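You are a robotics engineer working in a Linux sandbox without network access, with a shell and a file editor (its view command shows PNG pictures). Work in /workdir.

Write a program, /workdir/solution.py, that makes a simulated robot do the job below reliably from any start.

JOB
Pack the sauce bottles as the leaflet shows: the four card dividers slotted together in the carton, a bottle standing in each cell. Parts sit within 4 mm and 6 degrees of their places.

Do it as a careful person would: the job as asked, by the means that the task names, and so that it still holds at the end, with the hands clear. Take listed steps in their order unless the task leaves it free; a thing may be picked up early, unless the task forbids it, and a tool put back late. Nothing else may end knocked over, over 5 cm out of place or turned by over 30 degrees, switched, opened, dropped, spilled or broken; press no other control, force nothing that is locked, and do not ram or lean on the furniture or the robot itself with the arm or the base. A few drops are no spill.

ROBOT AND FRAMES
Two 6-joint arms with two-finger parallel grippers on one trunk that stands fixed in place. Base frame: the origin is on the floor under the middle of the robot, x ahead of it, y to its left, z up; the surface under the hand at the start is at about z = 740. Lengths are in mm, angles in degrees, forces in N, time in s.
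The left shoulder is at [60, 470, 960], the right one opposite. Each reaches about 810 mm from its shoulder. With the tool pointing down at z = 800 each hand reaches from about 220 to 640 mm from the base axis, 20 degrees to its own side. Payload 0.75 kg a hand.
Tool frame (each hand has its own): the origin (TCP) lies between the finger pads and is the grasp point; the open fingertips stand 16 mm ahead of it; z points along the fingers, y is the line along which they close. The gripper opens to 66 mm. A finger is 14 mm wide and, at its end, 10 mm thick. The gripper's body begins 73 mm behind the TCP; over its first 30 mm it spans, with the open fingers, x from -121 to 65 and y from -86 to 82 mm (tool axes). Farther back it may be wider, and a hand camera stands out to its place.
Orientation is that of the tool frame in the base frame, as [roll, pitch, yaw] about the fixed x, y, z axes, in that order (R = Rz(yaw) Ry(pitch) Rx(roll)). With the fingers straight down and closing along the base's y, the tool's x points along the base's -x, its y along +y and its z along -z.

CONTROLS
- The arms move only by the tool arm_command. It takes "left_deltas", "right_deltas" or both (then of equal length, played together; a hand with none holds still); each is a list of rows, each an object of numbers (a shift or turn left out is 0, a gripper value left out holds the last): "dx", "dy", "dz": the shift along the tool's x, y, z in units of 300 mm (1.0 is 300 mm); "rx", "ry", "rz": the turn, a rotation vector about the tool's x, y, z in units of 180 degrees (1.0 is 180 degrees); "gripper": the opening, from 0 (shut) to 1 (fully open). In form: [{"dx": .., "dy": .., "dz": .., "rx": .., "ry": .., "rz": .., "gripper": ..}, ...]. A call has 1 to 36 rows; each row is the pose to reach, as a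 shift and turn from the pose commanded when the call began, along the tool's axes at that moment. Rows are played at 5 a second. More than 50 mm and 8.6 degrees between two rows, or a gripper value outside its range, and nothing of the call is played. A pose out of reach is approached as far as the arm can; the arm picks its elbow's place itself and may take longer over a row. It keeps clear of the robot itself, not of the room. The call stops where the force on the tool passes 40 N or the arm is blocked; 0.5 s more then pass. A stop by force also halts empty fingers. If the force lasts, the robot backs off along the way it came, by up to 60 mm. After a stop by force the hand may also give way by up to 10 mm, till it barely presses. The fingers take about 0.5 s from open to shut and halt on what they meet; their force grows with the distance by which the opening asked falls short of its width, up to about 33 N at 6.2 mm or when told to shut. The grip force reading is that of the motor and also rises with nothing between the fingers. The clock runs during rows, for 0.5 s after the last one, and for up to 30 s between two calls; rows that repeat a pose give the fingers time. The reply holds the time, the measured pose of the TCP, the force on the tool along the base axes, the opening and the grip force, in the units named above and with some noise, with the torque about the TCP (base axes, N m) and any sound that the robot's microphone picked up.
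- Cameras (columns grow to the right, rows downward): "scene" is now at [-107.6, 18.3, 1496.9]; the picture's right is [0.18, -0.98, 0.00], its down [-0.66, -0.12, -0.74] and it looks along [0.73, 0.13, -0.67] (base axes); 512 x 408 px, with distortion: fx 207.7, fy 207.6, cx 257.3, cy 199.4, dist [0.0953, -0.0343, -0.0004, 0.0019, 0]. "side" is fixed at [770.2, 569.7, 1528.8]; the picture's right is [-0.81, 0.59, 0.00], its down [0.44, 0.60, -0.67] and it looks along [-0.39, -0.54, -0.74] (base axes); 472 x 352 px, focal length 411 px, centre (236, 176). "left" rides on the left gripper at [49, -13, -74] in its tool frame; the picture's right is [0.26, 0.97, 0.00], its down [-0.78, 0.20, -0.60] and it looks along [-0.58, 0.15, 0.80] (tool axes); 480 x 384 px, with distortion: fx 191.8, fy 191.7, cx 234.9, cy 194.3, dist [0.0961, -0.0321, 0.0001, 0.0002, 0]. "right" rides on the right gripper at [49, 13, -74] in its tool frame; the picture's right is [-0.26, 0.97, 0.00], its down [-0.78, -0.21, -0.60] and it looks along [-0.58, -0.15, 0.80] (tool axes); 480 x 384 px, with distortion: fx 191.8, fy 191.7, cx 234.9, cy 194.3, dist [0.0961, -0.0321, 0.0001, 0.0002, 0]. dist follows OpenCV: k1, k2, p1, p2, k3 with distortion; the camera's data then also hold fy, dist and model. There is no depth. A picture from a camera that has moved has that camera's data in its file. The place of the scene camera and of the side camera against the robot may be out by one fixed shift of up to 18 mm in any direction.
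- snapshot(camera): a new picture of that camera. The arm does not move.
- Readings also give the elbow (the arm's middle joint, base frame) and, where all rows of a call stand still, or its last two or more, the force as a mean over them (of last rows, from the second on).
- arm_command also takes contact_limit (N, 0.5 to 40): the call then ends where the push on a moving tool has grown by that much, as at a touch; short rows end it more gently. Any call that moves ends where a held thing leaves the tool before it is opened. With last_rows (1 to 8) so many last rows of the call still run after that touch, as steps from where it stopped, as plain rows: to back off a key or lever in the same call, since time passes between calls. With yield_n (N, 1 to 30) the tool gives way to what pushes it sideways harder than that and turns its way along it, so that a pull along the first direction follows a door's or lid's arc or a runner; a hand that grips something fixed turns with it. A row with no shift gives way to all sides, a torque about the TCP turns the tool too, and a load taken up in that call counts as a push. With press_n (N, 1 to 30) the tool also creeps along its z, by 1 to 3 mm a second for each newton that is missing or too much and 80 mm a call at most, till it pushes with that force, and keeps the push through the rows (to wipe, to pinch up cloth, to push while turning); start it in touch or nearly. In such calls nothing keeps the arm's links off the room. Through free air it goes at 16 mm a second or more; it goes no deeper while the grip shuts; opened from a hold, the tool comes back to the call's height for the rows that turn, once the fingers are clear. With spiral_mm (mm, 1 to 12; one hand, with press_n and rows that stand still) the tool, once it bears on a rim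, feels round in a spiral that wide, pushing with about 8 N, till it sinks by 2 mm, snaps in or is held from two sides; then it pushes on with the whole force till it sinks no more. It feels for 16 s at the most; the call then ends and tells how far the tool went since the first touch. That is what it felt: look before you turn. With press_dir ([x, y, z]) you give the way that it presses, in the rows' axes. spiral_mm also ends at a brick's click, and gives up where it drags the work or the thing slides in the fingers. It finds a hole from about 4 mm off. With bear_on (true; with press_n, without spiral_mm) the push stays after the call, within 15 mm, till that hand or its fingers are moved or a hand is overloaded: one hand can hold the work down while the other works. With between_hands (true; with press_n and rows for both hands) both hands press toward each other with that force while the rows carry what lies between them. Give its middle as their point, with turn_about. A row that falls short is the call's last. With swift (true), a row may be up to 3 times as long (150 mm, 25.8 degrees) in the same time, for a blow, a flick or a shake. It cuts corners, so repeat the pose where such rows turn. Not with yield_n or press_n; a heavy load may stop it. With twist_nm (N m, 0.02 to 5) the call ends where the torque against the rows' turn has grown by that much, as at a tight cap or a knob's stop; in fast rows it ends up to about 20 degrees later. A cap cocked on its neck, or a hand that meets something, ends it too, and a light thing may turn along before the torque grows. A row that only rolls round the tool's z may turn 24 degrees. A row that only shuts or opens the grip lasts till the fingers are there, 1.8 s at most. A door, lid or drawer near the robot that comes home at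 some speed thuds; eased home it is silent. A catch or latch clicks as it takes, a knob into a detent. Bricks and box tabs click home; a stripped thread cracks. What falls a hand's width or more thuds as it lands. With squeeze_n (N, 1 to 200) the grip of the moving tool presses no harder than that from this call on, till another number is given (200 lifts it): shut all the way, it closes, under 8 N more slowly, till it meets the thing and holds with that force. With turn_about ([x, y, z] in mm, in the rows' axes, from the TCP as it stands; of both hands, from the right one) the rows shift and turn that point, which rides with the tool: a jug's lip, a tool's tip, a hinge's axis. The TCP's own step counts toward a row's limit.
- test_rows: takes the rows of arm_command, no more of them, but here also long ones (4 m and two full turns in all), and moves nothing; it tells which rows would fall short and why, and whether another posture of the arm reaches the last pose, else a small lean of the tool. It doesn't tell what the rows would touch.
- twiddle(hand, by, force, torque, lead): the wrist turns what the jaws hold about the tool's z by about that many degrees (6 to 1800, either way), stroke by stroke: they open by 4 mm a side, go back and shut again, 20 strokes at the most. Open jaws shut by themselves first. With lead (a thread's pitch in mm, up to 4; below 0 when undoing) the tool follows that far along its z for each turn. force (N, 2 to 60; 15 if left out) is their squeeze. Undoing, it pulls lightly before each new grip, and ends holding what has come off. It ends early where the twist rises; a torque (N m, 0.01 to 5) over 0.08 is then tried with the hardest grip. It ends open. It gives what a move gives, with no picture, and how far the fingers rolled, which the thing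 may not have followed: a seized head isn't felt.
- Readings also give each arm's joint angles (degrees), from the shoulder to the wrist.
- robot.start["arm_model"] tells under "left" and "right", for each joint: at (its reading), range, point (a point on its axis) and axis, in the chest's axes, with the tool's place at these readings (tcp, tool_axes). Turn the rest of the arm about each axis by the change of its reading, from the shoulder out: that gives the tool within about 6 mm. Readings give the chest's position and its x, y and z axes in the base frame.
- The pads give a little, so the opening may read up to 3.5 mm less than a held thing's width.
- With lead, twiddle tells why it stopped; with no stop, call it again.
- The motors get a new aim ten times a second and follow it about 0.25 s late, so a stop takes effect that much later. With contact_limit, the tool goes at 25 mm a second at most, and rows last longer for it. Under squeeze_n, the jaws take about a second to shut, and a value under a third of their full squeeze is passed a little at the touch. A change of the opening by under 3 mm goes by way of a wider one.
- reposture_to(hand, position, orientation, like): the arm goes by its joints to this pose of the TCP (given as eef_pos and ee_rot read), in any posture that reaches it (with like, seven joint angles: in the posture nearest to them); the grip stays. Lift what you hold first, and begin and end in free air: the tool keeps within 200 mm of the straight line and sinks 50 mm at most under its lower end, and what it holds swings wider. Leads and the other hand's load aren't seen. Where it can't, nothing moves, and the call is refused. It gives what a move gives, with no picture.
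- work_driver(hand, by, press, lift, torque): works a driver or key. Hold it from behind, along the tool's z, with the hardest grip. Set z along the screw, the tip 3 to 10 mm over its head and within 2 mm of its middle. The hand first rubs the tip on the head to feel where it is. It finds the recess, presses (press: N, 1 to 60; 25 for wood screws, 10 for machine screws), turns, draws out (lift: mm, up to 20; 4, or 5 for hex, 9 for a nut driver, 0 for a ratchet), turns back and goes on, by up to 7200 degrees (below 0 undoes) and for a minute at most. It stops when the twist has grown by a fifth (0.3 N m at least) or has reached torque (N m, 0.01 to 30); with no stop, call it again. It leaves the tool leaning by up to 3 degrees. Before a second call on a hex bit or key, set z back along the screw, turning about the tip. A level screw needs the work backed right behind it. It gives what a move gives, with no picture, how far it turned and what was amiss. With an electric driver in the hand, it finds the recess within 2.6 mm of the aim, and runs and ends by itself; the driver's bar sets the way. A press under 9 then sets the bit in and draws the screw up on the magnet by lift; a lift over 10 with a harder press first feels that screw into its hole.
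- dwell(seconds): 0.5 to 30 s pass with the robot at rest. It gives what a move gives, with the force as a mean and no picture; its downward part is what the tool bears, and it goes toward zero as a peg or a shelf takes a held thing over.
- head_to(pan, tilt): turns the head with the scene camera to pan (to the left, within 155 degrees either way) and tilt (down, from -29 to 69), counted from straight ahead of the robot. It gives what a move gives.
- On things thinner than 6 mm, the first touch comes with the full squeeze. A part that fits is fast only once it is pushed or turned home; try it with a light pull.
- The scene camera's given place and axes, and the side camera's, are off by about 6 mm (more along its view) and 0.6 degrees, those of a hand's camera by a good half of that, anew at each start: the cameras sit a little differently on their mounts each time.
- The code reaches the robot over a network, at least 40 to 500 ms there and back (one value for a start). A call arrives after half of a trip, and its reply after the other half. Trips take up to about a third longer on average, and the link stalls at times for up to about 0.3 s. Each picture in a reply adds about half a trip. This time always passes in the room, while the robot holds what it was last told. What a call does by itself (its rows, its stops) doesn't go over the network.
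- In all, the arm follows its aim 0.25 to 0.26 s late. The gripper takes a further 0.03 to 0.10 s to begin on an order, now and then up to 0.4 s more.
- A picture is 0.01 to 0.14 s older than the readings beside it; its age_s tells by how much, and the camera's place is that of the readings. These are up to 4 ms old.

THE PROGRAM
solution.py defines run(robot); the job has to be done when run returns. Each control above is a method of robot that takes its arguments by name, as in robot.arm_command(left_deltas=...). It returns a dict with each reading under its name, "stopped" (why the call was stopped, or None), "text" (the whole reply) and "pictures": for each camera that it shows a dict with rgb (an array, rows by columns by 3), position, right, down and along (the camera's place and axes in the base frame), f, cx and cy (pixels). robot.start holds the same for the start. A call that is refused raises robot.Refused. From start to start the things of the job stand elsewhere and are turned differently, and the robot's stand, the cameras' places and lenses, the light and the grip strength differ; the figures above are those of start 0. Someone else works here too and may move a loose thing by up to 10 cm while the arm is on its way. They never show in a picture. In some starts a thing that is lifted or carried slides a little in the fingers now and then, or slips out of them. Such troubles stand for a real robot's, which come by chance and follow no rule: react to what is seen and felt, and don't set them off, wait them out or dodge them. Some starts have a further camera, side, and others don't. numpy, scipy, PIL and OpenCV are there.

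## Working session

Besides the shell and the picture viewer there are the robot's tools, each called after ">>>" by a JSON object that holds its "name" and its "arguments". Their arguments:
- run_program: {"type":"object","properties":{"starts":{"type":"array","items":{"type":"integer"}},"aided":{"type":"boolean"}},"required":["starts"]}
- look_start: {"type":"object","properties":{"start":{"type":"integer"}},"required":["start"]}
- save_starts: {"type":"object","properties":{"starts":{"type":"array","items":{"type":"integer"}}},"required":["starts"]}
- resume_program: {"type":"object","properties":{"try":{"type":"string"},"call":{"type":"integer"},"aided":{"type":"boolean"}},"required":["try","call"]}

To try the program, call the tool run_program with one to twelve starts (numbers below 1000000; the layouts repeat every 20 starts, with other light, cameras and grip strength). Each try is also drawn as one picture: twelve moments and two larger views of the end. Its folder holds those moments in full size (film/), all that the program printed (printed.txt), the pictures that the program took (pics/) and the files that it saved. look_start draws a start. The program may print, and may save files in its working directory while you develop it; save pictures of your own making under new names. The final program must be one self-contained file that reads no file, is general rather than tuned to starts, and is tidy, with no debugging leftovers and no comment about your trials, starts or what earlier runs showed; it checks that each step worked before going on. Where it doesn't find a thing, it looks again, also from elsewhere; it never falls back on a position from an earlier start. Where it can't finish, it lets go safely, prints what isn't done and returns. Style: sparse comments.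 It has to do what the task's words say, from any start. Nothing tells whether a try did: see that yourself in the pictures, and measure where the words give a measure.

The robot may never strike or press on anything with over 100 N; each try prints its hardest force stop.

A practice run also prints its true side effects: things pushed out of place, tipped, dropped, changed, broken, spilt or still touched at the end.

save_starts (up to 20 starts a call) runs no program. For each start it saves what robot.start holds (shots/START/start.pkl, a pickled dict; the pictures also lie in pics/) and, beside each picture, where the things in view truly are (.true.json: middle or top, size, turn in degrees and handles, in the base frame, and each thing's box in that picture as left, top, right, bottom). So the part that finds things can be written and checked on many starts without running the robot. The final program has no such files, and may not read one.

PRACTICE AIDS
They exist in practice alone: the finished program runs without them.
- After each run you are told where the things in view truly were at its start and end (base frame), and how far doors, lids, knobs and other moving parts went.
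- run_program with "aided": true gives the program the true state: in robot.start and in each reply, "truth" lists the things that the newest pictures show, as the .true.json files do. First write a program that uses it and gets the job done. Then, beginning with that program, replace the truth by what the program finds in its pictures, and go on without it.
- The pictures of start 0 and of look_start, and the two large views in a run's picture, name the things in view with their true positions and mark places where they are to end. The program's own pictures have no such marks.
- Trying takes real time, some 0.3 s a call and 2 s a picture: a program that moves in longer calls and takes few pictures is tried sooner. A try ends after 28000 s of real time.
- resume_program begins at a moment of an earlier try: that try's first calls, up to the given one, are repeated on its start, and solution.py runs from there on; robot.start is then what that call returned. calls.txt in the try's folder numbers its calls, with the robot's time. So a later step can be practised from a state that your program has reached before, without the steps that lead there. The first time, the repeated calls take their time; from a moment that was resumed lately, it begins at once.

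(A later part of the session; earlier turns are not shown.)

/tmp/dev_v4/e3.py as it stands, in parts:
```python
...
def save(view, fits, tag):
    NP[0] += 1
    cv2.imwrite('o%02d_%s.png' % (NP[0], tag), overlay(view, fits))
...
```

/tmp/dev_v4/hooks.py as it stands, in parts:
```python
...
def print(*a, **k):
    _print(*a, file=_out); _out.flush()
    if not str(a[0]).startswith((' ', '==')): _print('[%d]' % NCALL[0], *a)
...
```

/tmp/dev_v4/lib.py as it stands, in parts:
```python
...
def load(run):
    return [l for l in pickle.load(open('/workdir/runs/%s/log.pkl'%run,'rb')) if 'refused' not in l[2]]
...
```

```bash
cd /workdir && grep -n "isn't where it was" solution.py; grep -n "^def \|^class \|    def " solution.py
```

```text
989:            raise Trouble("the %s isn't where it was" % thing.name)
1255:                raise Trouble("the carton isn't where it was")
33:def rz(deg):
38:def ry(deg):
43:def pose(R=np.eye(3), p=(0, 0, 0)):
49:def shift(x, y, z):
53:def twist(v):
58:def untwist(T):
66:def blend(A, B, t):
70:def apply(T, P):
74:def unit(v):
78:def wrap(deg, period=360.0):
82:def heading(v):
86:def hand_pose(p, yaw, lean=0.0):
92:def hand_points(opening):
101:class Kinematics:
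105:    def __init__(self, start, side):
111:    def chain(self, q):
124:    def forward(self, q):
127:    def stretch(self, T):
130:    def inverse(self, T):
142:    def clamp(self, T, limit=600.0):
147:    def lean_out(self, T):
153:    def reaches(self, T, limit=REACH):
159:    def weight(self, q, load):
189:def lookup(image, uv):
196:class View:
197:    def __init__(self, picture):
209:    def without_shadows(self):
215:    def pix(self, X):
225:    def rays(self, uv):
231:    def shows(self, X):
237:    def cover(self, X, margin):
246:    def normals(self, T, P, along, outward):
254:    def slopes(self, T, P, n):
258:    def across(self, image, uv, n, offsets):
263:    def edges(self, uv, n, want, reach):
279:def cast(bodies, rays):
292:class Shape:
293:    def corners(self):
296:    def outline(self, view, T, others, side=1.2):
311:class Blocks(Shape):
315:    def __init__(self, boxes, gap=3.0):
329:    def lines(self, eye):
332:    def cast(self, origin, rays):
342:    def distance(self, P):
346:class Bottle(Shape):
354:    def __init__(self):
358:    def lines(self, eye):
374:    def cast(self, origin, rays):
384:    def distance(self, P):
389:def turned(boxes, T):
394:def carton_boxes():
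404:def card_boxes(slots_up):
414:def rack_boxes():
421:class Fingers:
430:    def __init__(self, gap):
433:    def both(self, P):
436:    def hide(self, view, T):
441:    def outline(self, view, T, others):
449:class Fit:
452:    def __init__(self, view, shape, guess, cov, others=()):
461:    def outline(self):
465:    def search(self, cov):
491:    def polish(self, reach):
510:def cap_rays(view):
518:def footprints(view, camera, cell=5.0):
545:class Trouble(Exception):
549:class Failure(Exception):
553:class Belief:
556:    def __init__(self):
559:    def reset(self, key, spread):
567:    def loosen(self, key, spread):
571:    def fade(self, key, keep, spread):
578:    def __getitem__(self, key):
581:    def slopes(self, function, keys):
590:    def tie(self, thing, eye):
596:    def fit(self, view, shape, function, keys, others=()):
603:    def absorb(self, fit):
611:class Thing:
614:    def __init__(self, belief, name, shape=None):
619:    def place(self, T, spread, holder=None, pivot=0.0):
623:    def local(self):
626:    def pose(self):
629:    def distance(self, P):
632:    def roam(self):
641:    def keys(self):
645:    def at(self):
649:    def yaw(self):
653:class Head:
654:    def __init__(self, robot, belief):
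658:    def forget(self):
661:    def snapshot(self):
668:    def camera(self):
672:class Arm:
677:    def __init__(self, robot, side, belief):
693:    def forget(self):
698:    def take(self, reply):
703:    def set_reading(self, T):
709:    def pose(self, q=None):
715:    def camera_in_hand(self):
718:    def camera(self):
721:    def viewpoint(self, target, lean, distance):
726:    def body(self):
732:    def calibrate(self, view):
738:    def snapshot(self):
746:    def reading_for(self, T):
753:    def reposture(self, T):
760:    def send(self, poses):
779:    def guess_command(self):
784:    def lag(self):
787:    def trail(self, q, ways):
792:    def go(self, *targets, speed=60.0, opening=None, free=True):
815:    def miss(self, T, points=((0, 0, 8),)):
820:    def settle(self, T, within, points=((0, 0, 8),)):
828:    def grip(self, opening):
834:    def hold(self, thing, T, height, load):
841:    def holds(self):
844:    def check_hold(self):
848:    def release(self, opening, height):
855:    def lift(self):
861:    def headroom(self, T):
866:    def above(self, T):
871:    def rise(self):
876:    def travel(self, T, opening=None):
883:    def face(self, target, lean, distance):
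888:    def park(self):
901:def standing(p, yaw=0.0):
905:def nearest_cell(p):
909:def beside(T, P):
914:class Scene:
918:    def __init__(self, belief, arms):
925:    def rebuild(self):
930:    def things(self):
933:    def loose(self):
936:    def packed(self):
939:    def free_cells(self):
943:    def misplaced(self):
948:    def clearance(self, T, opening, but=None):
953:    def view(self, eye):
962:    def measure(self, view, thing):
967:    def track(self, view, thing, need=0.5):
986:    def look(self, eye, thing):
992:    def find_box(self, view, thing, need=0.55):
1017:    def propose(self, view, thing, T, spread):
1021:    def forget(self):
1027:    def find_bottles(self, view):
1051:    def read_slots(self, view):
1071:def card_grip(lean):
1076:def bottle_grip(lean):
1080:def spans(arm, T, lift, limit=REACH):
1084:def facing(arm, p, turn=0.0):
1089:def bottle_leans(arm, p, lift, leans=BOTTLE_LEANS, limit=REACH):
1093:class Packer:
1094:    def __init__(self, robot):
1102:    def free_arms(self):
1105:    def use(self, arm):
1110:    def views(self):
1119:    def survey(self):
1136:    def close_in(self, arm, at, opening, look):
1151:    def lower(self, arm, T, feet, feel=False):
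1160:    def insert(self, arm, frame, feet, heights, look):
1164:        def at(height):
1189:    def slot_leans(self, site, k, limit=REACH):
1192:    def watch(self):
1205:    def study_rack(self):
1218:    def grip_card(self, card):
1226:        def at(height):
1234:    def take_card(self):
1245:    def put_card(self):
1249:        def look():
1262:    def check_card(self):
1274:    def lose_card(self):
1287:    def within_reach(self, site, margin=0.0):
1299:    def wall_grips(self, arm, site):
1312:    def in_the_way(self, site, P):
1316:    def sites(self):
1325:    def choose_site(self):
1350:    def draw_carton(self):
1357:        def look():
1376:    def stance(self, arm, p, grip, lift, opening, but):
1382:    def take_bottle(self, arm, bottle, lean):
1387:        def at(height):
1396:    def free_spots(self):
1403:    def set_down(self, arm, spot):
1408:        def at(height):
1433:    def set_aside(self, arm):
1439:    def move_bottle(self, bottle, suits):
1450:    def cell_leans(self, arm, cell):
1453:    def fetch_bottle(self):
1473:    def put_bottle(self, arm):
1477:        def middle():
1480:        def look():
1493:    def reseat(self, bottle):
1503:    def inspect(self):
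1516:    def step(self):
1542:    def withdraw(self):
1549:    def recover(self, afresh):
1573:    def persist(self, step, patience):
1596:def run(robot):
```

```bash
cd /workdir && sed -n 1185,1380p solution.py
```

```text
        raise Trouble("the %s doesn't go in" % thing.name)

    # Dividers

    def slot_leans(self, site, k, limit=REACH):
        return [lean for lean in CARD_LEANS if spans(self.left, site @ SLOTS[k] @ card_grip(lean), 95, limit)]

    def watch(self):
        """Puts the right hand's camera where it sees the dividers go in."""
        site, arm = self.carton.pose(), self.right
        busy = np.vstack([apply(site @ shift(0, 0, height) @ slot @ card_grip(25), HAND_HULL)
                          for slot in SLOTS for height in (0, 60, 125)])
        for distance, lean, turn in itertools.product(range(320, 500, 30), (40, 48), (50, 60, 40)):
            T = arm.viewpoint(site @ pose(rz(turn), (0, 0, 110)), lean, distance)
            if arm.kin.reaches(T) and cdist(apply(T, HAND_HULL), busy).min() > 45:
                arm.travel(T, arm.OPEN)
                return [arm]
        arm.park()
        return []

    def study_rack(self):
        scene, arm = self.scene, self.left
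        for distance in (190, 160, 230):
            arm.face(self.rack.pose() @ shift(0, 0, 86), 20, distance)
            view = scene.look(arm, self.rack)
            scene.read_slots(view)
            scene.track(view, self.carton, 0.65)
            if scene.slots_up is not None:
                corners = list(itertools.product((-20, 20), repeat=2))
                self.ground = np.vstack([thing.at[:2] + corners for thing in scene.things()])
                return
        raise Trouble("the dividers' slots are not to be seen")

    def grip_card(self, card):
        arm, support = self.left, card.holder
        leans = self.slot_leans(self.carton.pose(), len(self.scene.seated)) + [12, 35, 5]
        lean = next((lean for limit in (REACH, REACH + 6, REACH + 10) for lean in leans
                     if spans(arm, card.pose() @ card_grip(lean), 38, limit)), None)
        if lean is None:
            raise Failure("a divider is out of reach")

        def at(height):
            return shift(0, 0, height) @ card.pose() @ card_grip(lean)

        self.close_in(arm, at, 28, lambda: self.scene.look(arm, support))
        if not 0.8 < arm.gap < 4.5:
            raise Trouble("the fingers hold no divider")
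        arm.hold(card, card.pose(), CARD_GRIP, 0.01)

    def take_card(self):
        scene, slots_up = self.scene, len(self.scene.seated) < 2
        self.taken = next(k for k in scene.stock if (k in scene.slots_up) == slots_up)
        card = Thing(self.belief, "divider", Blocks(card_boxes(slots_up)))
        card.place(PLACES[self.taken], [1.5, 0.3, 0.2, 0.5, 0.2, 0.3], self.rack)
        self.grip_card(card)
        scene.card = card
        scene.stock.remove(self.taken)
        scene.rebuild()
        self.left.lift()

    def put_card(self):
        scene, arm, card = self.scene, self.left, self.scene.card
        slot, watchers = SLOTS[len(scene.seated)], self.watch()

        def look():
            seen = scene.track(scene.view(arm), self.carton)
            self.belief.loosen(card, [1.5, 0, 2.2, 0, 1.8, 0])
            for eye in watchers:
                seen = scene.track(scene.look(eye, self.carton), card, 0.38) or seen
            if not seen:
                raise Trouble("the carton isn't where it was")

        feet = [(-CARD_HALF, 0, 0), (CARD_HALF, 0, 0)]
        self.insert(arm, lambda: self.carton.pose() @ slot, feet, (90, 73, 52, 33, 12, 1), look)
        card.place(slot, [1.5, 0.7, 5, 1, 2, 0.5], self.carton)
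        arm.release(12, 60)

    def check_card(self):
        """Counts the divider that was let go if it shows in its seat, else takes it up again."""
        scene, card = self.scene, self.scene.card
        seen = [scene.track(scene.look(eye, self.carton), card, 0.42) for eye in self.watch() or [self.left]]
        off = untwist(inv(SLOTS[len(scene.seated)]) @ card.local())
        if card.seatings < 3 and not (any(seen) and off[2] < 3.5 and abs(off[4]) < 3):
            self.grip_card(card)
            return self.left.lift()
        scene.card = None
        scene.seated.append(len(scene.seated))
        scene.rebuild()

    def lose_card(self):
        """A divider that slips out over its slot is sought there, any other in the rack."""
        scene, card = self.scene, self.scene.card
        slot = SLOTS[len(scene.seated)]
        if norm((card.at - apply(self.carton.pose(), slot[:3, 3]))[:2]) < 15:
            card.place(slot, [1.5, 0.7, 12, 1, 3, 0.5], self.carton)
        else:
            scene.card = None
            scene.stock = sorted(scene.stock + [self.taken])
            scene.rebuild()

    # The carton's site

    def within_reach(self, site, margin=0.0):
        """Whether the arms reach all that is still to go into the carton at this site."""
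        scene, limit = self.scene, REACH - margin
        slots = range(len(scene.seated), len(SLOTS))
        if scene.card and scene.card.holder is self.left:
            if not spans(self.left, site @ SLOTS[slots[0]] @ inv(scene.card.local()), 95, limit + 5):
                return False
        if slots:
            return all(self.slot_leans(site, k, limit) for k in slots)
        cells = [(site @ CELLS[k])[:3, 3] for k in scene.free_cells()]
        return all(any(bottle_leans(arm, p, 100, limit=limit) for arm in self.arms) for p in cells)

    def wall_grips(self, arm, site):
        """Pinches on the carton's rim with which this arm can draw it to the site."""
        now, options = self.carton.pose(), []
        for lean, side, way, along in itertools.product((15, 25, 33), range(4), (90, -90), (0, -35, 35)):
            grip = pose(rz(90 * side)) @ hand_pose((BOX_HALF - BOX_WALL / 2, along, BOX_HIGH - 3), way, lean) @ shift(0, 0, -8)
            if spans(arm, now @ grip, 30) and spans(arm, site @ grip, 30):
                turn = abs(arm.kin.inverse(now @ grip)[5])
                room = min(self.scene.clearance(blend(now, site, t) @ grip, 22, self.carton if t else None)
                           for t in (0, 0.5, 1))
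                if turn < 110 and room > 2.5:
                    options.append((lean + 0.3 * abs(along) + 0.15 * turn, arm, grip))
        return options

    def in_the_way(self, site, P):
        """How near each point comes to the carton on its way to the site."""
        return np.min([beside(blend(self.carton.pose(), site, t), P) for t in np.linspace(0, 1, 7)], 0)

    def sites(self):
        """Sites for the carton with their costs, the cheapest first: near, little turned and well on the table."""
        now, front, found = self.carton.pose(), self.ground[:, 0].min(), []
        for dx, dy, turn in itertools.product(range(-200, 41, 10), range(-100, 201, 10), range(-24, 13, 6)):
            site = standing(now[:3, 3] + (dx, dy, 0), heading(now[:3, 0]) + turn)
            if site[0, 3] > front + 30 and abs(heading(site[:3, 0]) + 6) < 20:
                found.append((np.hypot(dx, dy) + 2 * abs(turn) + 4 * max(front + 70 - site[0, 3], 0), site))
        return sorted(found, key=lambda entry: entry[0])

    def choose_site(self):
        """The best site within reach, the bottles in the way to it, and an arm and a grip to draw the carton there."""
        bottles, edge = self.scene.loose(), np.linspace(-1, 1, 15)
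        rack = apply(self.rack.pose(), [(CARD_HALF * u, 85 * v, 0) for a in edge for b in (-1, 1) for u, v in ((a, b), (b, a))])
        P = np.vstack([rack] + [bottle.at for bottle in bottles])
        room = np.minimum(np.r_[[12] * len(rack), [BOTTLE_R + 12] * len(bottles)], beside(self.carton.pose(), P) - 1)
        best, least = None, np.inf
        for cost, site in self.sites():
            if cost > least:
                break
            if (beside(site, rack) < room[:len(rack)]).any() or not self.within_reach(site, 6):
                continue
            near = self.in_the_way(site, P) < room
            blocking = list(itertools.compress(bottles, near[len(rack):]))
            cost += 150 * len(blocking)
            if near[:len(rack)].any() or cost > least:
                continue
            cost += 70 * sum(not self.within_reach(site, margin) for margin in (12, 18))
            grips = [grip for arm in self.free_arms() if cost < least for grip in self.wall_grips(arm, site)]
            if grips:
                best, least = (site, blocking) + min(grips, key=lambda entry: entry[0])[1:], cost
        if best is None:
            raise Failure("the carton can't be brought within reach")
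        return best

    def draw_carton(self):
        scene = self.scene
        site, blocking, arm, grip = self.choose_site()
        if blocking:
            return self.move_bottle(blocking[0], lambda p: self.in_the_way(site, p) > BOTTLE_R + 30)
        self.use(arm)

        def look():
            scene.find_bottles(scene.look(arm, self.carton))
            if any(self.in_the_way(site, b.at) < min(BOTTLE_R + 5, beside(self.carton.pose(), b.at) - 5) for b in scene.loose()):
                raise Trouble("a bottle is in the carton's way")

        self.close_in(arm, lambda height: shift(0, 0, height) @ self.carton.pose() @ grip, 22, look)
        if not 1.5 < arm.gap < 13:
            raise Trouble("the fingers have missed the carton's wall")
        grip = inv(self.carton.pose()) @ arm.pose()
        arm.go(shift(0, 0, 2) @ site @ grip, speed=30, free=False)
        arm.go(site @ grip, speed=30, free=False)
        reached = arm.pose() @ inv(grip)
        self.carton.place(standing(reached[:3, 3], heading(reached[:3, 0])), [5, 5, 0.3, 0.1, 0.1, 3])
        arm.release(16, 60)
        scene.look(arm, self.carton)
        self.use(None)

    # Bottles

    def stance(self, arm, p, grip, lift, opening, but):
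        """The turn about the upright at p that leaves the hand the most room."""
        poses = {turn: facing(arm, p, turn) @ grip for turn in (0, -20, 20, -40, 40, -60, 60)}
        turns = [turn for turn in poses if spans(arm, poses[turn], lift)] or [0]
        return max(turns, key=lambda turn: min(self.scene.clearance(poses[turn], opening, but), 7) - 0.02 * abs(turn))
```

```bash
cd /workdir && sed -n 70,140p runs/030_start30003/calls.txt | cut -c1-200 | paste - - - | column -t -s$'\t'; ls runs/030_start30003/pics/*scene.png runs/030_start30003/film; sed -n 1490,1604p solution.py
```

```text
runs/030_start30003/pics/000_scene.png
runs/030_start30003/pics/004_scene.png
runs/030_start30003/pics/238_scene.png

runs/030_start30003/film:
00_0s.png
01_23s.png
02_48s.png
03_72s.png
04_98s.png
05_127s.png
06_159s.png
07_200s.png
08_249s.png
09_301s.png
10_376s.png
11_444s.png
        arm.release(27, 55)
        scene.track(scene.look(arm, self.carton), bottle, 0.42)

    def reseat(self, bottle):
        grips = [(lean, arm) for arm in self.arms for lean in bottle_leans(arm, bottle.at, 100)]
        if not grips:
            bottle.seatings += 1
            return
        lean, arm = min(grips, key=lambda grip: abs(grip[0] - 16))
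        self.take_bottle(arm, bottle, lean)

    # The whole job

    def inspect(self):
        """Looks into the carton once more, from both sides if need be, and counts only what shows in its place."""
        scene, unseen = self.scene, self.scene.packed()
        for arm in (self.right, self.left):
            self.use(arm)
            arm.face(facing(arm, self.carton.at) @ shift(-12, 0, CAP_HIGH), 15, 245)
            view = scene.look(arm, self.carton)
            unseen = [bottle for bottle in unseen if not scene.track(view, bottle, 0.42)]
            if not unseen:
                return not scene.misplaced()
        scene.bottles = [bottle for bottle in scene.bottles if bottle not in unseen]
        raise Trouble("a bottle doesn't show in its cell")

    def step(self):
        """Does what is due next; True once the job is done."""
        scene = self.scene
        carrier = next((arm for arm in self.arms if arm.held and arm.held is not scene.card), None)
        if not self.surveyed:
            self.survey()
        elif carrier:
            self.put_bottle(carrier)
        elif scene.slots_up is None:
            self.study_rack()
        elif not self.within_reach(self.carton.pose()):
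            self.draw_carton()
        elif self.left.held:
            self.put_card()
        elif scene.card:
            self.check_card()
        elif len(scene.seated) < len(SLOTS):
            self.take_card()
        elif scene.misplaced():
            self.reseat(scene.misplaced()[0])
        elif scene.free_cells():
            self.fetch_bottle()
        else:
            return self.inspect()
        return False

    def withdraw(self):
        for arm in self.arms:
            if arm.held:
                self.set_aside(arm)
        self.use(None)
        return True

    def recover(self, afresh):
        """Takes stock of what the hands hold and brings them up; afresh, it distrusts all it has measured."""
        self.surveyed = False
        for arm in self.arms:
            with contextlib.suppress(Trouble):
                arm.grip(arm.opening)
        stopped = not all(arm.in_step for arm in self.arms)
        for arm in self.arms:
            if stopped:
                arm.guess_command()
            if arm.opening == 0 and not arm.holds():
                if arm.held and arm.held is self.scene.card:
                    self.lose_card()
                elif arm.held:
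                    self.scene.bottles.remove(arm.held)
                arm.grip(min(round(arm.gap) + 10, arm.OPEN))
            arm.rise()
            if stopped:
                arm.reposture(arm.command)
        if afresh:
            for part in [self.head, self.scene] + self.arms:
                part.forget()
        self.troubled = False

    def persist(self, step, patience):
        """Repeats a step till it returns True, or till that many troubles have come without any progress."""
        troubles, best = 0, 0
        for _ in range(200):
            try:
                if self.troubled:
                    self.recover(troubles % 3 == 0)
                if step():
                    return True
            except (Trouble, self.robot.Refused, np.linalg.LinAlgError) as trouble:
                print("Trouble: %s." % trouble)
                troubles, self.troubled = troubles + 1, True
            except Failure as failure:
                print("Giving up: %s." % failure)
                break
            progress = len(self.scene.seated) + len(self.scene.packed())
            if progress > best:
                best, troubles = progress, 0
            if troubles >= patience:
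                break
        return False


def run(robot):
    packer = Packer(robot)
    if packer.persist(packer.step, 6):
        print("Done: four dividers and nine bottles are in the carton.")
    else:
        left_over = len(SLOTS) - len(packer.scene.seated), len(packer.scene.free_cells())
        print("Not done: %d of the 4 dividers and %d of the 9 bottles are not in their places." % left_over)
    if not packer.persist(packer.withdraw, 3):
        print("Not done: the hands are not clear.")bash: column: command not found
```

```bash
cd /workdir && ls runs/030_start30003/pics/*.png | sed 's/.*\///' | tr '\n' ' '; echo; grep -n "" runs/030_start30003/calls.txt | sed -n 165,215p | cut -d: -f2 | tr '\n' ';'; echo; sed -n 965,1016p solution.py; sed -n 1108,1135p solution.py; sed -n 1450,1492p solution.py
```

```text
000_left.png 000_right.png 000_scene.png 000_side.png 004_scene.png 007_left.png 009_left.png 011_left.png 021_left.png 022_right.png 025_left.png 026_right.png 037_right.png 040_left.png 042_left.png 050_left.png 051_right.png 054_left.png 055_right.png 065_right.png 069_left.png 071_left.png 079_left.png 080_right.png 083_left.png 084_right.png 096_right.png 099_left.png 101_left.png 109_left.png 110_right.png 113_left.png 114_right.png 125_right.png 128_left.png 131_left.png 138_left.png 143_left.png 151_left.png 153_left.png 156_left.png 164_left.png 167_left.png 176_left.png 179_right.png 182_right.png 191_right.png 197_right.png 205_right.png 208_left.png 210_left.png 221_left.png 225_left.png 232_left.png 238_scene.png 240_right.png 242_right.png 249_right.png 252_right.png 259_right.png 262_right.png 264_right.png 270_right.png 273_right.png 284_right.png 286_right.png 288_right.png 295_right.png 298_right.png 306_right.png 309_right.png 311_right.png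 317_right.png 320_right.png 330_right.png 332_right.png 334_right.png 341_right.png 344_right.png 351_right.png 353_right.png 
165 226.6 s arm_command;166 227.4 s arm_command;167 228.6 s arm_command;168 228.7 s snapshot;169 230.5 s arm_command;170 232.1 s arm_command;171 233.6 s arm_command;172 234.6 s arm_command;173 236.2 s arm_command;174 237.8 s arm_command;175 237.9 s snapshot;176 242.7 s arm_command;177 247.2 s arm_command;178 247.3 s snapshot;179 248.6 s arm_command;180 248.8 s snapshot;181 249.7 s arm_command;182 250.8 s arm_command;183 251.6 s arm_command;184 253.0 s arm_command;185 254.7 s arm_command;186 256.3 s arm_command;187 258.7 s arm_command;188 262.4 s arm_command;189 262.5 s snapshot;190 264.3 s arm_command;191 265.1 s arm_command;192 266.3 s arm_command;193 266.4 s snapshot;194 268.5 s arm_command;195 270.3 s arm_command;196 271.7 s arm_command;197 272.7 s arm_command;198 273.9 s arm_command;199 275.6 s arm_command;200 275.7 s snapshot;201 278.1 s arm_command;202 279.1 s arm_command;203 282.9 s arm_command;204 284.0 s head_to;205 284.1 s snapshot;206 289.8 s arm_command;207 289.9 s snapshot;208 291.4 s arm_command;209 291.5 s snapshot;210 293.1 s arm_command;211 294.3 s arm_command;212 295.9 s arm_command;213 298.4 s arm_command;214 301.2 s arm_command;215 301.3 s snapshot;
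        return self.belief.fit(view, thing.shape, lambda: inv(eye.camera()) @ thing.pose(), eye.keys + thing.keys, others)

    def track(self, view, thing, need=0.5):
        """True where the thing shows at or near its place, False where it doesn't, None where that place is hidden."""
        if thing is self.card and thing.holder is view.eye:
            return None
        fit = self.measure(view, thing)
        if fit.count < 20:
            return None
        if fit.score < 0.7:
            saved = self.belief.P.copy()
            self.belief.loosen(thing, thing.roam())
            wide = self.measure(view, thing)
            if wide.score > max(fit.score + 0.1, need):
                fit = wide
            else:
                self.belief.P = saved
        if fit.score > need:
            self.belief.absorb(fit)
        return bool(fit.score > need)

    def look(self, eye, thing):
        view = self.view(eye)
        if not (self.find_box(view, thing, 0.62) if thing is self.rack else self.track(view, thing)):
            raise Trouble("the %s isn't where it was" % thing.name)
        return view

    def find_box(self, view, thing, need=0.55):
        """Looks for the carton or the rack at its last place, then all over the table."""
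        last = None if thing.base is None else thing.pose()
        if last is not None and self.track(view, thing, need):
            return True
        period = 90 if thing is self.carton else 180
        usual = thing.yaw if last is not None else 0 if thing is self.carton else -50
        seeds = [standing(T[:3, 3], usual + wrap(heading(T[:3, 0]) + turn - usual, period))
                 for T in footprints(view, view.eye.camera()) for turn in range(0, period, 90)]
        if last is not None:
            seeds += [last @ shift(x, y, 0) for x, y in sorted(itertools.product(range(-90, 91, 45), repeat=2), key=norm)]
        best, best_score = last, need
        for T in seeds:
            self.propose(view, thing, T, self.FRESH)
            fit = self.measure(view, thing)
            if fit.count > 40 and fit.score > best_score:
                best, best_score = T, fit.score
            if best_score > 0.7:
                break
        if best is None:
            thing.base = None
            return False
        self.propose(view, thing, best, self.FRESH)
        return bool(self.track(view, thing, need))

                other.park()

    def views(self):
        self.use(None)
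        yield self.scene.view(self.head)
        for arm, x, y in ((self.right, 380, -220), (self.left, 400, 170), (self.right, 540, -170), (self.left, 520, 60)):
            if not arm.held:
                self.use(arm)
                arm.face(facing(arm, np.array([x, y, TABLE + 50])), 15, 330)
                yield self.scene.view(arm)

    def survey(self):
        scene = self.scene
        for arm in self.arms:
            if not arm.in_step:
                arm.reposture(arm.home)
        missing = [self.carton] + [self.rack] * bool(scene.stock)
        for thing in scene.things():
            self.belief.loosen(thing, [0 if thing.holder else 1] * 2 + [0] * 4)
        for view in self.views():
            missing = [thing for thing in missing if not scene.find_box(view, thing)]
            scene.find_bottles(view)
            if not missing and len(scene.bottles) >= len(CELLS):
                break
        if missing:
            raise Trouble("the %s is not to be seen" % missing[0].name)
        self.surveyed = True

    def cell_leans(self, arm, cell):
        return bottle_leans(arm, (self.carton.pose() @ CELLS[cell])[:3, 3], 100)

    def fetch_bottle(self):
        """Takes the bottle for the next cell, from a pairing that leaves every later cell one within reach."""
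        cells, bottles = self.scene.free_cells(), self.scene.loose()
        if not bottles:
            raise Trouble("no bottle is left in sight")
        cells = cells[:len(bottles)]
        cost, ways = np.full((len(cells), len(bottles)), 500.0), {}
        for arm in self.arms:
            at_cells, at_bottles = [self.cell_leans(arm, k) for k in cells], [bottle_leans(arm, b.at, 50) for b in bottles]
            for i, j in np.ndindex(cost.shape):
                for lean in set(at_cells[i]) & set(at_bottles[j]):
                    effort = 0.1 * (lean - 16) ** 2 + 8 * (arm is self.left)
                    if effort < cost[i, j]:
                        cost[i, j], ways[i, j] = effort, (arm, lean)
        j = linear_sum_assignment(cost)[1][0]
        if (0, j) in ways:
            return self.take_bottle(ways[0, j][0], bottles[j], ways[0, j][1])
        wanted = {arm: self.cell_leans(arm, cells[0]) for arm in self.arms}
        self.move_bottle(bottles[j], lambda p: any(bottle_leans(arm, p, 100, leans) for arm, leans in wanted.items()))

    def put_bottle(self, arm):
        scene, bottle = self.scene, arm.held
        cell, grip = CELLS[scene.free_cells()[0]], inv(bottle.local())

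        def middle():
            return (self.carton.pose() @ cell)[:3, 3]

        def look():
            self.belief.loosen(bottle, [0.7, 0, 0.7, 0, 0.7, 0])
            scene.track(scene.look(arm, self.carton), bottle)

        if len(scene.seated) < len(SLOTS) or not spans(arm, facing(arm, middle()) @ grip, 95, REACH + 5):
            return self.set_aside(arm)
        self.use(arm)
        turn = self.stance(arm, middle(), shift(0, 0, 3) @ grip, 97, 27, bottle)
        self.insert(arm, lambda: facing(arm, middle(), turn), [(0, 0, 0)], (92, 72, 35, 12, 2), look)
        bottle.place(cell, scene.SEATED, self.carton)
        arm.release(27, 55)
        scene.track(scene.look(arm, self.carton), bottle, 0.42)
```

```bash
cd /workdir && python - <<'EOF'
from PIL import Image, ImageDraw
d='runs/030_start30003/pics/'
names=['205_right','208_left','210_left','221_left','225_left','232_left']
W,H=480,384
im=Image.new('RGB',(W*3,H*2))
for i,n in enumerate(names):
    p=Image.open(d+n+'.png').convert('RGB'); ImageDraw.Draw(p).text((4,4),n,fill=(255,255,0)); im.paste(p,(W*(i%3),H*(i//3)))
im.save('/tmp/m30003_a.png')
a=[Image.open(d+n+'.png').convert('RGB').crop((190,130,370,260)).resize((720,520),Image.LANCZOS) for n in ('004_scene','238_scene')]
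im=Image.new('RGB',(1440,520)); im.paste(a[0],(0,0)); im.paste(a[1],(720,0)); im.save('/tmp/m30003_b.png')
EOF
grep -c "" runs/030_start30003/calls.txt; sed -n 186,205p runs/030_start30003/calls.txt
```

```text
314
186 256.3 s arm_command
187 258.7 s arm_command
188 262.4 s arm_command
189 262.5 s snapshot
190 264.3 s arm_command
191 265.1 s arm_command
192 266.3 s arm_command
193 266.4 s snapshot
194 268.5 s arm_command
195 270.3 s arm_command
196 271.7 s arm_command
197 272.7 s arm_command
198 273.9 s arm_command
199 275.6 s arm_command
200 275.7 s snapshot
201 278.1 s arm_command
202 279.1 s arm_command
203 282.9 s arm_command
204 284.0 s head_to
205 284.1 s snapshot
```

View /tmp/m30003_a.png

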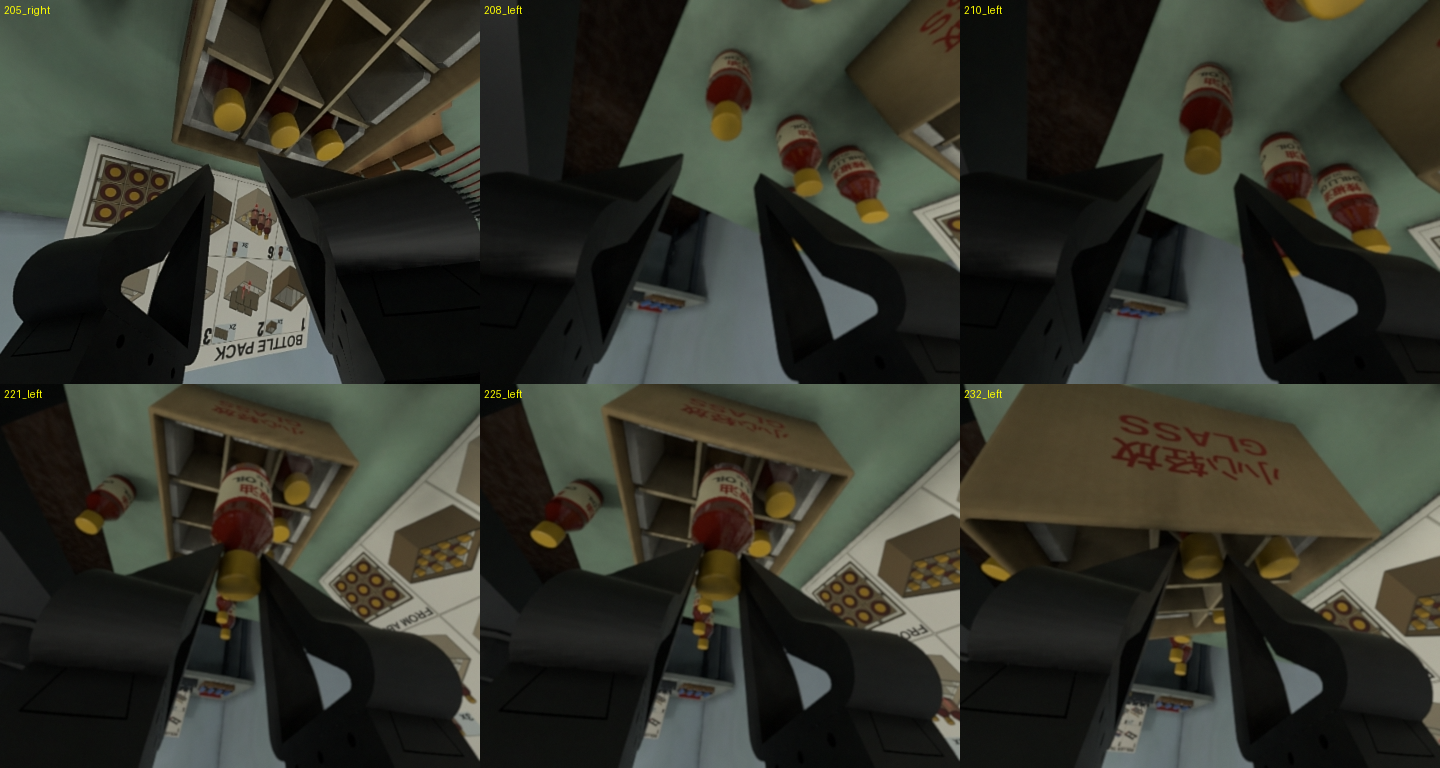

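View /tmp/m30003_b.png

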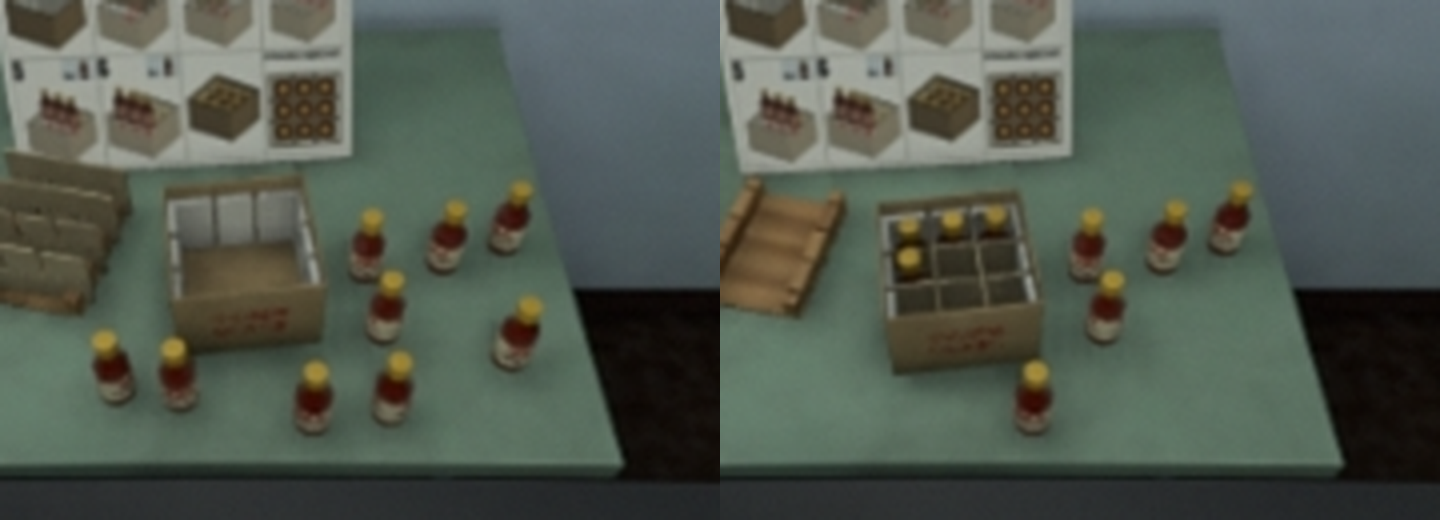

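```bash
cd /workdir && for n in 143_left 151_left 167_left 176_left 221_left 225_left 232_left; do python - <<EOF
import json
j=json.load(open('runs/030_start30003/pics/$n.json'))
print('$n',{k:(v if not isinstance(v,list) else [round(x,2) for x in v]) for k,v in j.items() if k in('position','along','age_s')})
EOF
done; sed -n 826,876p solution.py; sed -n 1136,1186p solution.py
python - <<'EOF'
from PIL import Image, ImageDraw
d='/workdir/runs/030_start30003/pics/'
names=['176_left','232_left']
im=Image.new('RGB',(1440,576))
for i,n in enumerate(names):
    p=Image.open(d+n+'.png').convert('RGB').resize((720,576),Image.LANCZOS).point(lambda v:min(255,int(255*(v/255)**0.7))); ImageDraw.Draw(p).text((4,4),n,fill=(255,255,0)); im.paste(p,(720*i,0))
im.save('/tmp/m30003_c.png')
EOF
```

```text
143_left {'position': [438.5, 141.0, 988.6], 'along': [0.49, -0.66, -0.57], 'age_s': 0.02}
151_left {'position': [439.0, 141.7, 952.6], 'along': [0.49, -0.65, -0.57], 'age_s': 0.019}
167_left {'position': [428.6, 80.8, 990.1], 'along': [0.65, -0.49, -0.58], 'age_s': 0.04}
176_left {'position': [431.0, 81.4, 957.8], 'along': [0.66, -0.5, -0.57], 'age_s': 0.025}
221_left {'position': [418.8, 150.5, 1014.1], 'along': [0.19, -0.79, -0.58], 'age_s': 0.032}
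225_left {'position': [421.3, 147.7, 982.6], 'along': [0.2, -0.8, -0.57], 'age_s': 0.027}
232_left {'position': [420.7, 148.6, 940.4], 'along': [0.2, -0.78, -0.59], 'age_s': 0.016}
            within *= 1.15

    def grip(self, opening):
        self.opening = opening
        if opening:
            self.held, self.load = None, 0.0
        self.send([self.command] * 2)

    def hold(self, thing, T, height, load):
        """The fingers centre and square what they grip: only its place in their plane is free."""
        local = inv(self.pose()) @ T @ shift(0, 0, height)
        local = pose(ry(heading(local[[2, 0], 2])), local[:3, 3] * (1, 0, 1)) @ shift(0, 0, -height)
        thing.place(local, [1.5, 0.4, 1.2, 0.3, 1.5, 0.3], self, height)
        self.held, self.load, self.held_gap = thing, load, self.gap

    def holds(self):
        return self.held is not None and self.gap > 0.55 * self.held_gap

    def check_hold(self):
        if not self.holds():
            raise Trouble("the %s has slipped out of the fingers" % self.held.name)

    def release(self, opening, height):
        self.grip(opening)
        if self.gap < opening - 2:
            self.grip(max(self.gap - 2, self.held_gap + 1.5))
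        now = self.pose()
        self.go(shift(0, 0, 20) @ now, self.kin.lean_out(shift(0, 0, height) @ now))

    def lift(self):
        self.go(shift(0, 0, 38) @ self.pose(), speed=45)
        self.check_hold()
        self.rise()
        self.check_hold()

    def headroom(self, T):
        """How far the tool must rise from T for it and its load to pass over all things."""
        points = apply(self.held.local(), self.held.shape.corners()) if self.held else hand_points(self.opening)
        return max(TABLE + BOX_HIGH + 22 - apply(T, points)[:, 2].min(), 0)

    def above(self, T):
        """The lowest clear pose at or above T."""
        T = self.kin.lean_out(shift(0, 0, self.headroom(T)) @ T)
        return shift(0, 0, self.headroom(T)) @ T

    def rise(self):
        now = self.pose()
        if self.headroom(now) > 4:
            self.go(shift(0, 0, min(self.headroom(now), 30)) @ now, self.above(now))

    def travel(self, T, opening=None):
    def close_in(self, arm, at, opening, look):
        """Comes down on a grip from above, looking on the way, and shuts the fingers."""
        arm.travel(at(60), opening)
        look()
        arm.go(at(28))
        look()
        arm.settle(at(28), 2.5)
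        arm.go(at(0), speed=40)
        if arm.miss(at(0))[1] > 6:
            raise Trouble("the fingers have landed on something")
        arm.settle(at(0), 1.2)
        if norm(arm.miss(at(0))) > 6:
            raise Trouble("the fingers don't get to their place")
        arm.grip(0)

    def lower(self, arm, T, feet, feel=False):
        """Lowers a held thing to T; where it comes to rest too high, it may circle a little to find its way in."""
        arm.go(T, speed=35, free=False)
        for radius in (1.8, 3.2) if feel else ():
            if 4.5 < arm.miss(T, feet)[1] < 14:
                ring = [shift(*rz(turn)[:, 0] * radius) @ T for turn in range(0, 361, 45)]
                arm.go(*ring, T, speed=10, free=False)
        return arm.miss(T, feet)[1] <= (4.5 if feel else 9)

    def insert(self, arm, frame, feet, heights, look):
        """Lines the held thing up over its place in the carton and lowers it through these heights."""
        thing = arm.held

        def at(height):
            return shift(0, 0, height) @ frame() @ inv(thing.local())

        arm.travel(at(112))
        arm.check_hold()
        look()
        arm.settle(at(112), 3.0, apply(thing.local(), feet))
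        for _ in range(3):
            arm.go(at(heights[0]), speed=40)
            arm.check_hold()
            look()
            points = apply(thing.local(), feet)
            arm.settle(at(heights[0]), 1.2, points)
            reached = all(self.lower(arm, at(height), points, height > 20) for height in heights[1:])
            arm.check_hold()
            if reached and thing is not self.scene.card:
                arm.settle(at(heights[-1]), 1.4, points)
            self.belief.loosen(self.carton, [1, 1, 0, 0, 0, 0.5])
            if reached:
                thing.seatings += 1
                return
        raise Trouble("the %s doesn't go in" % thing.name)
```

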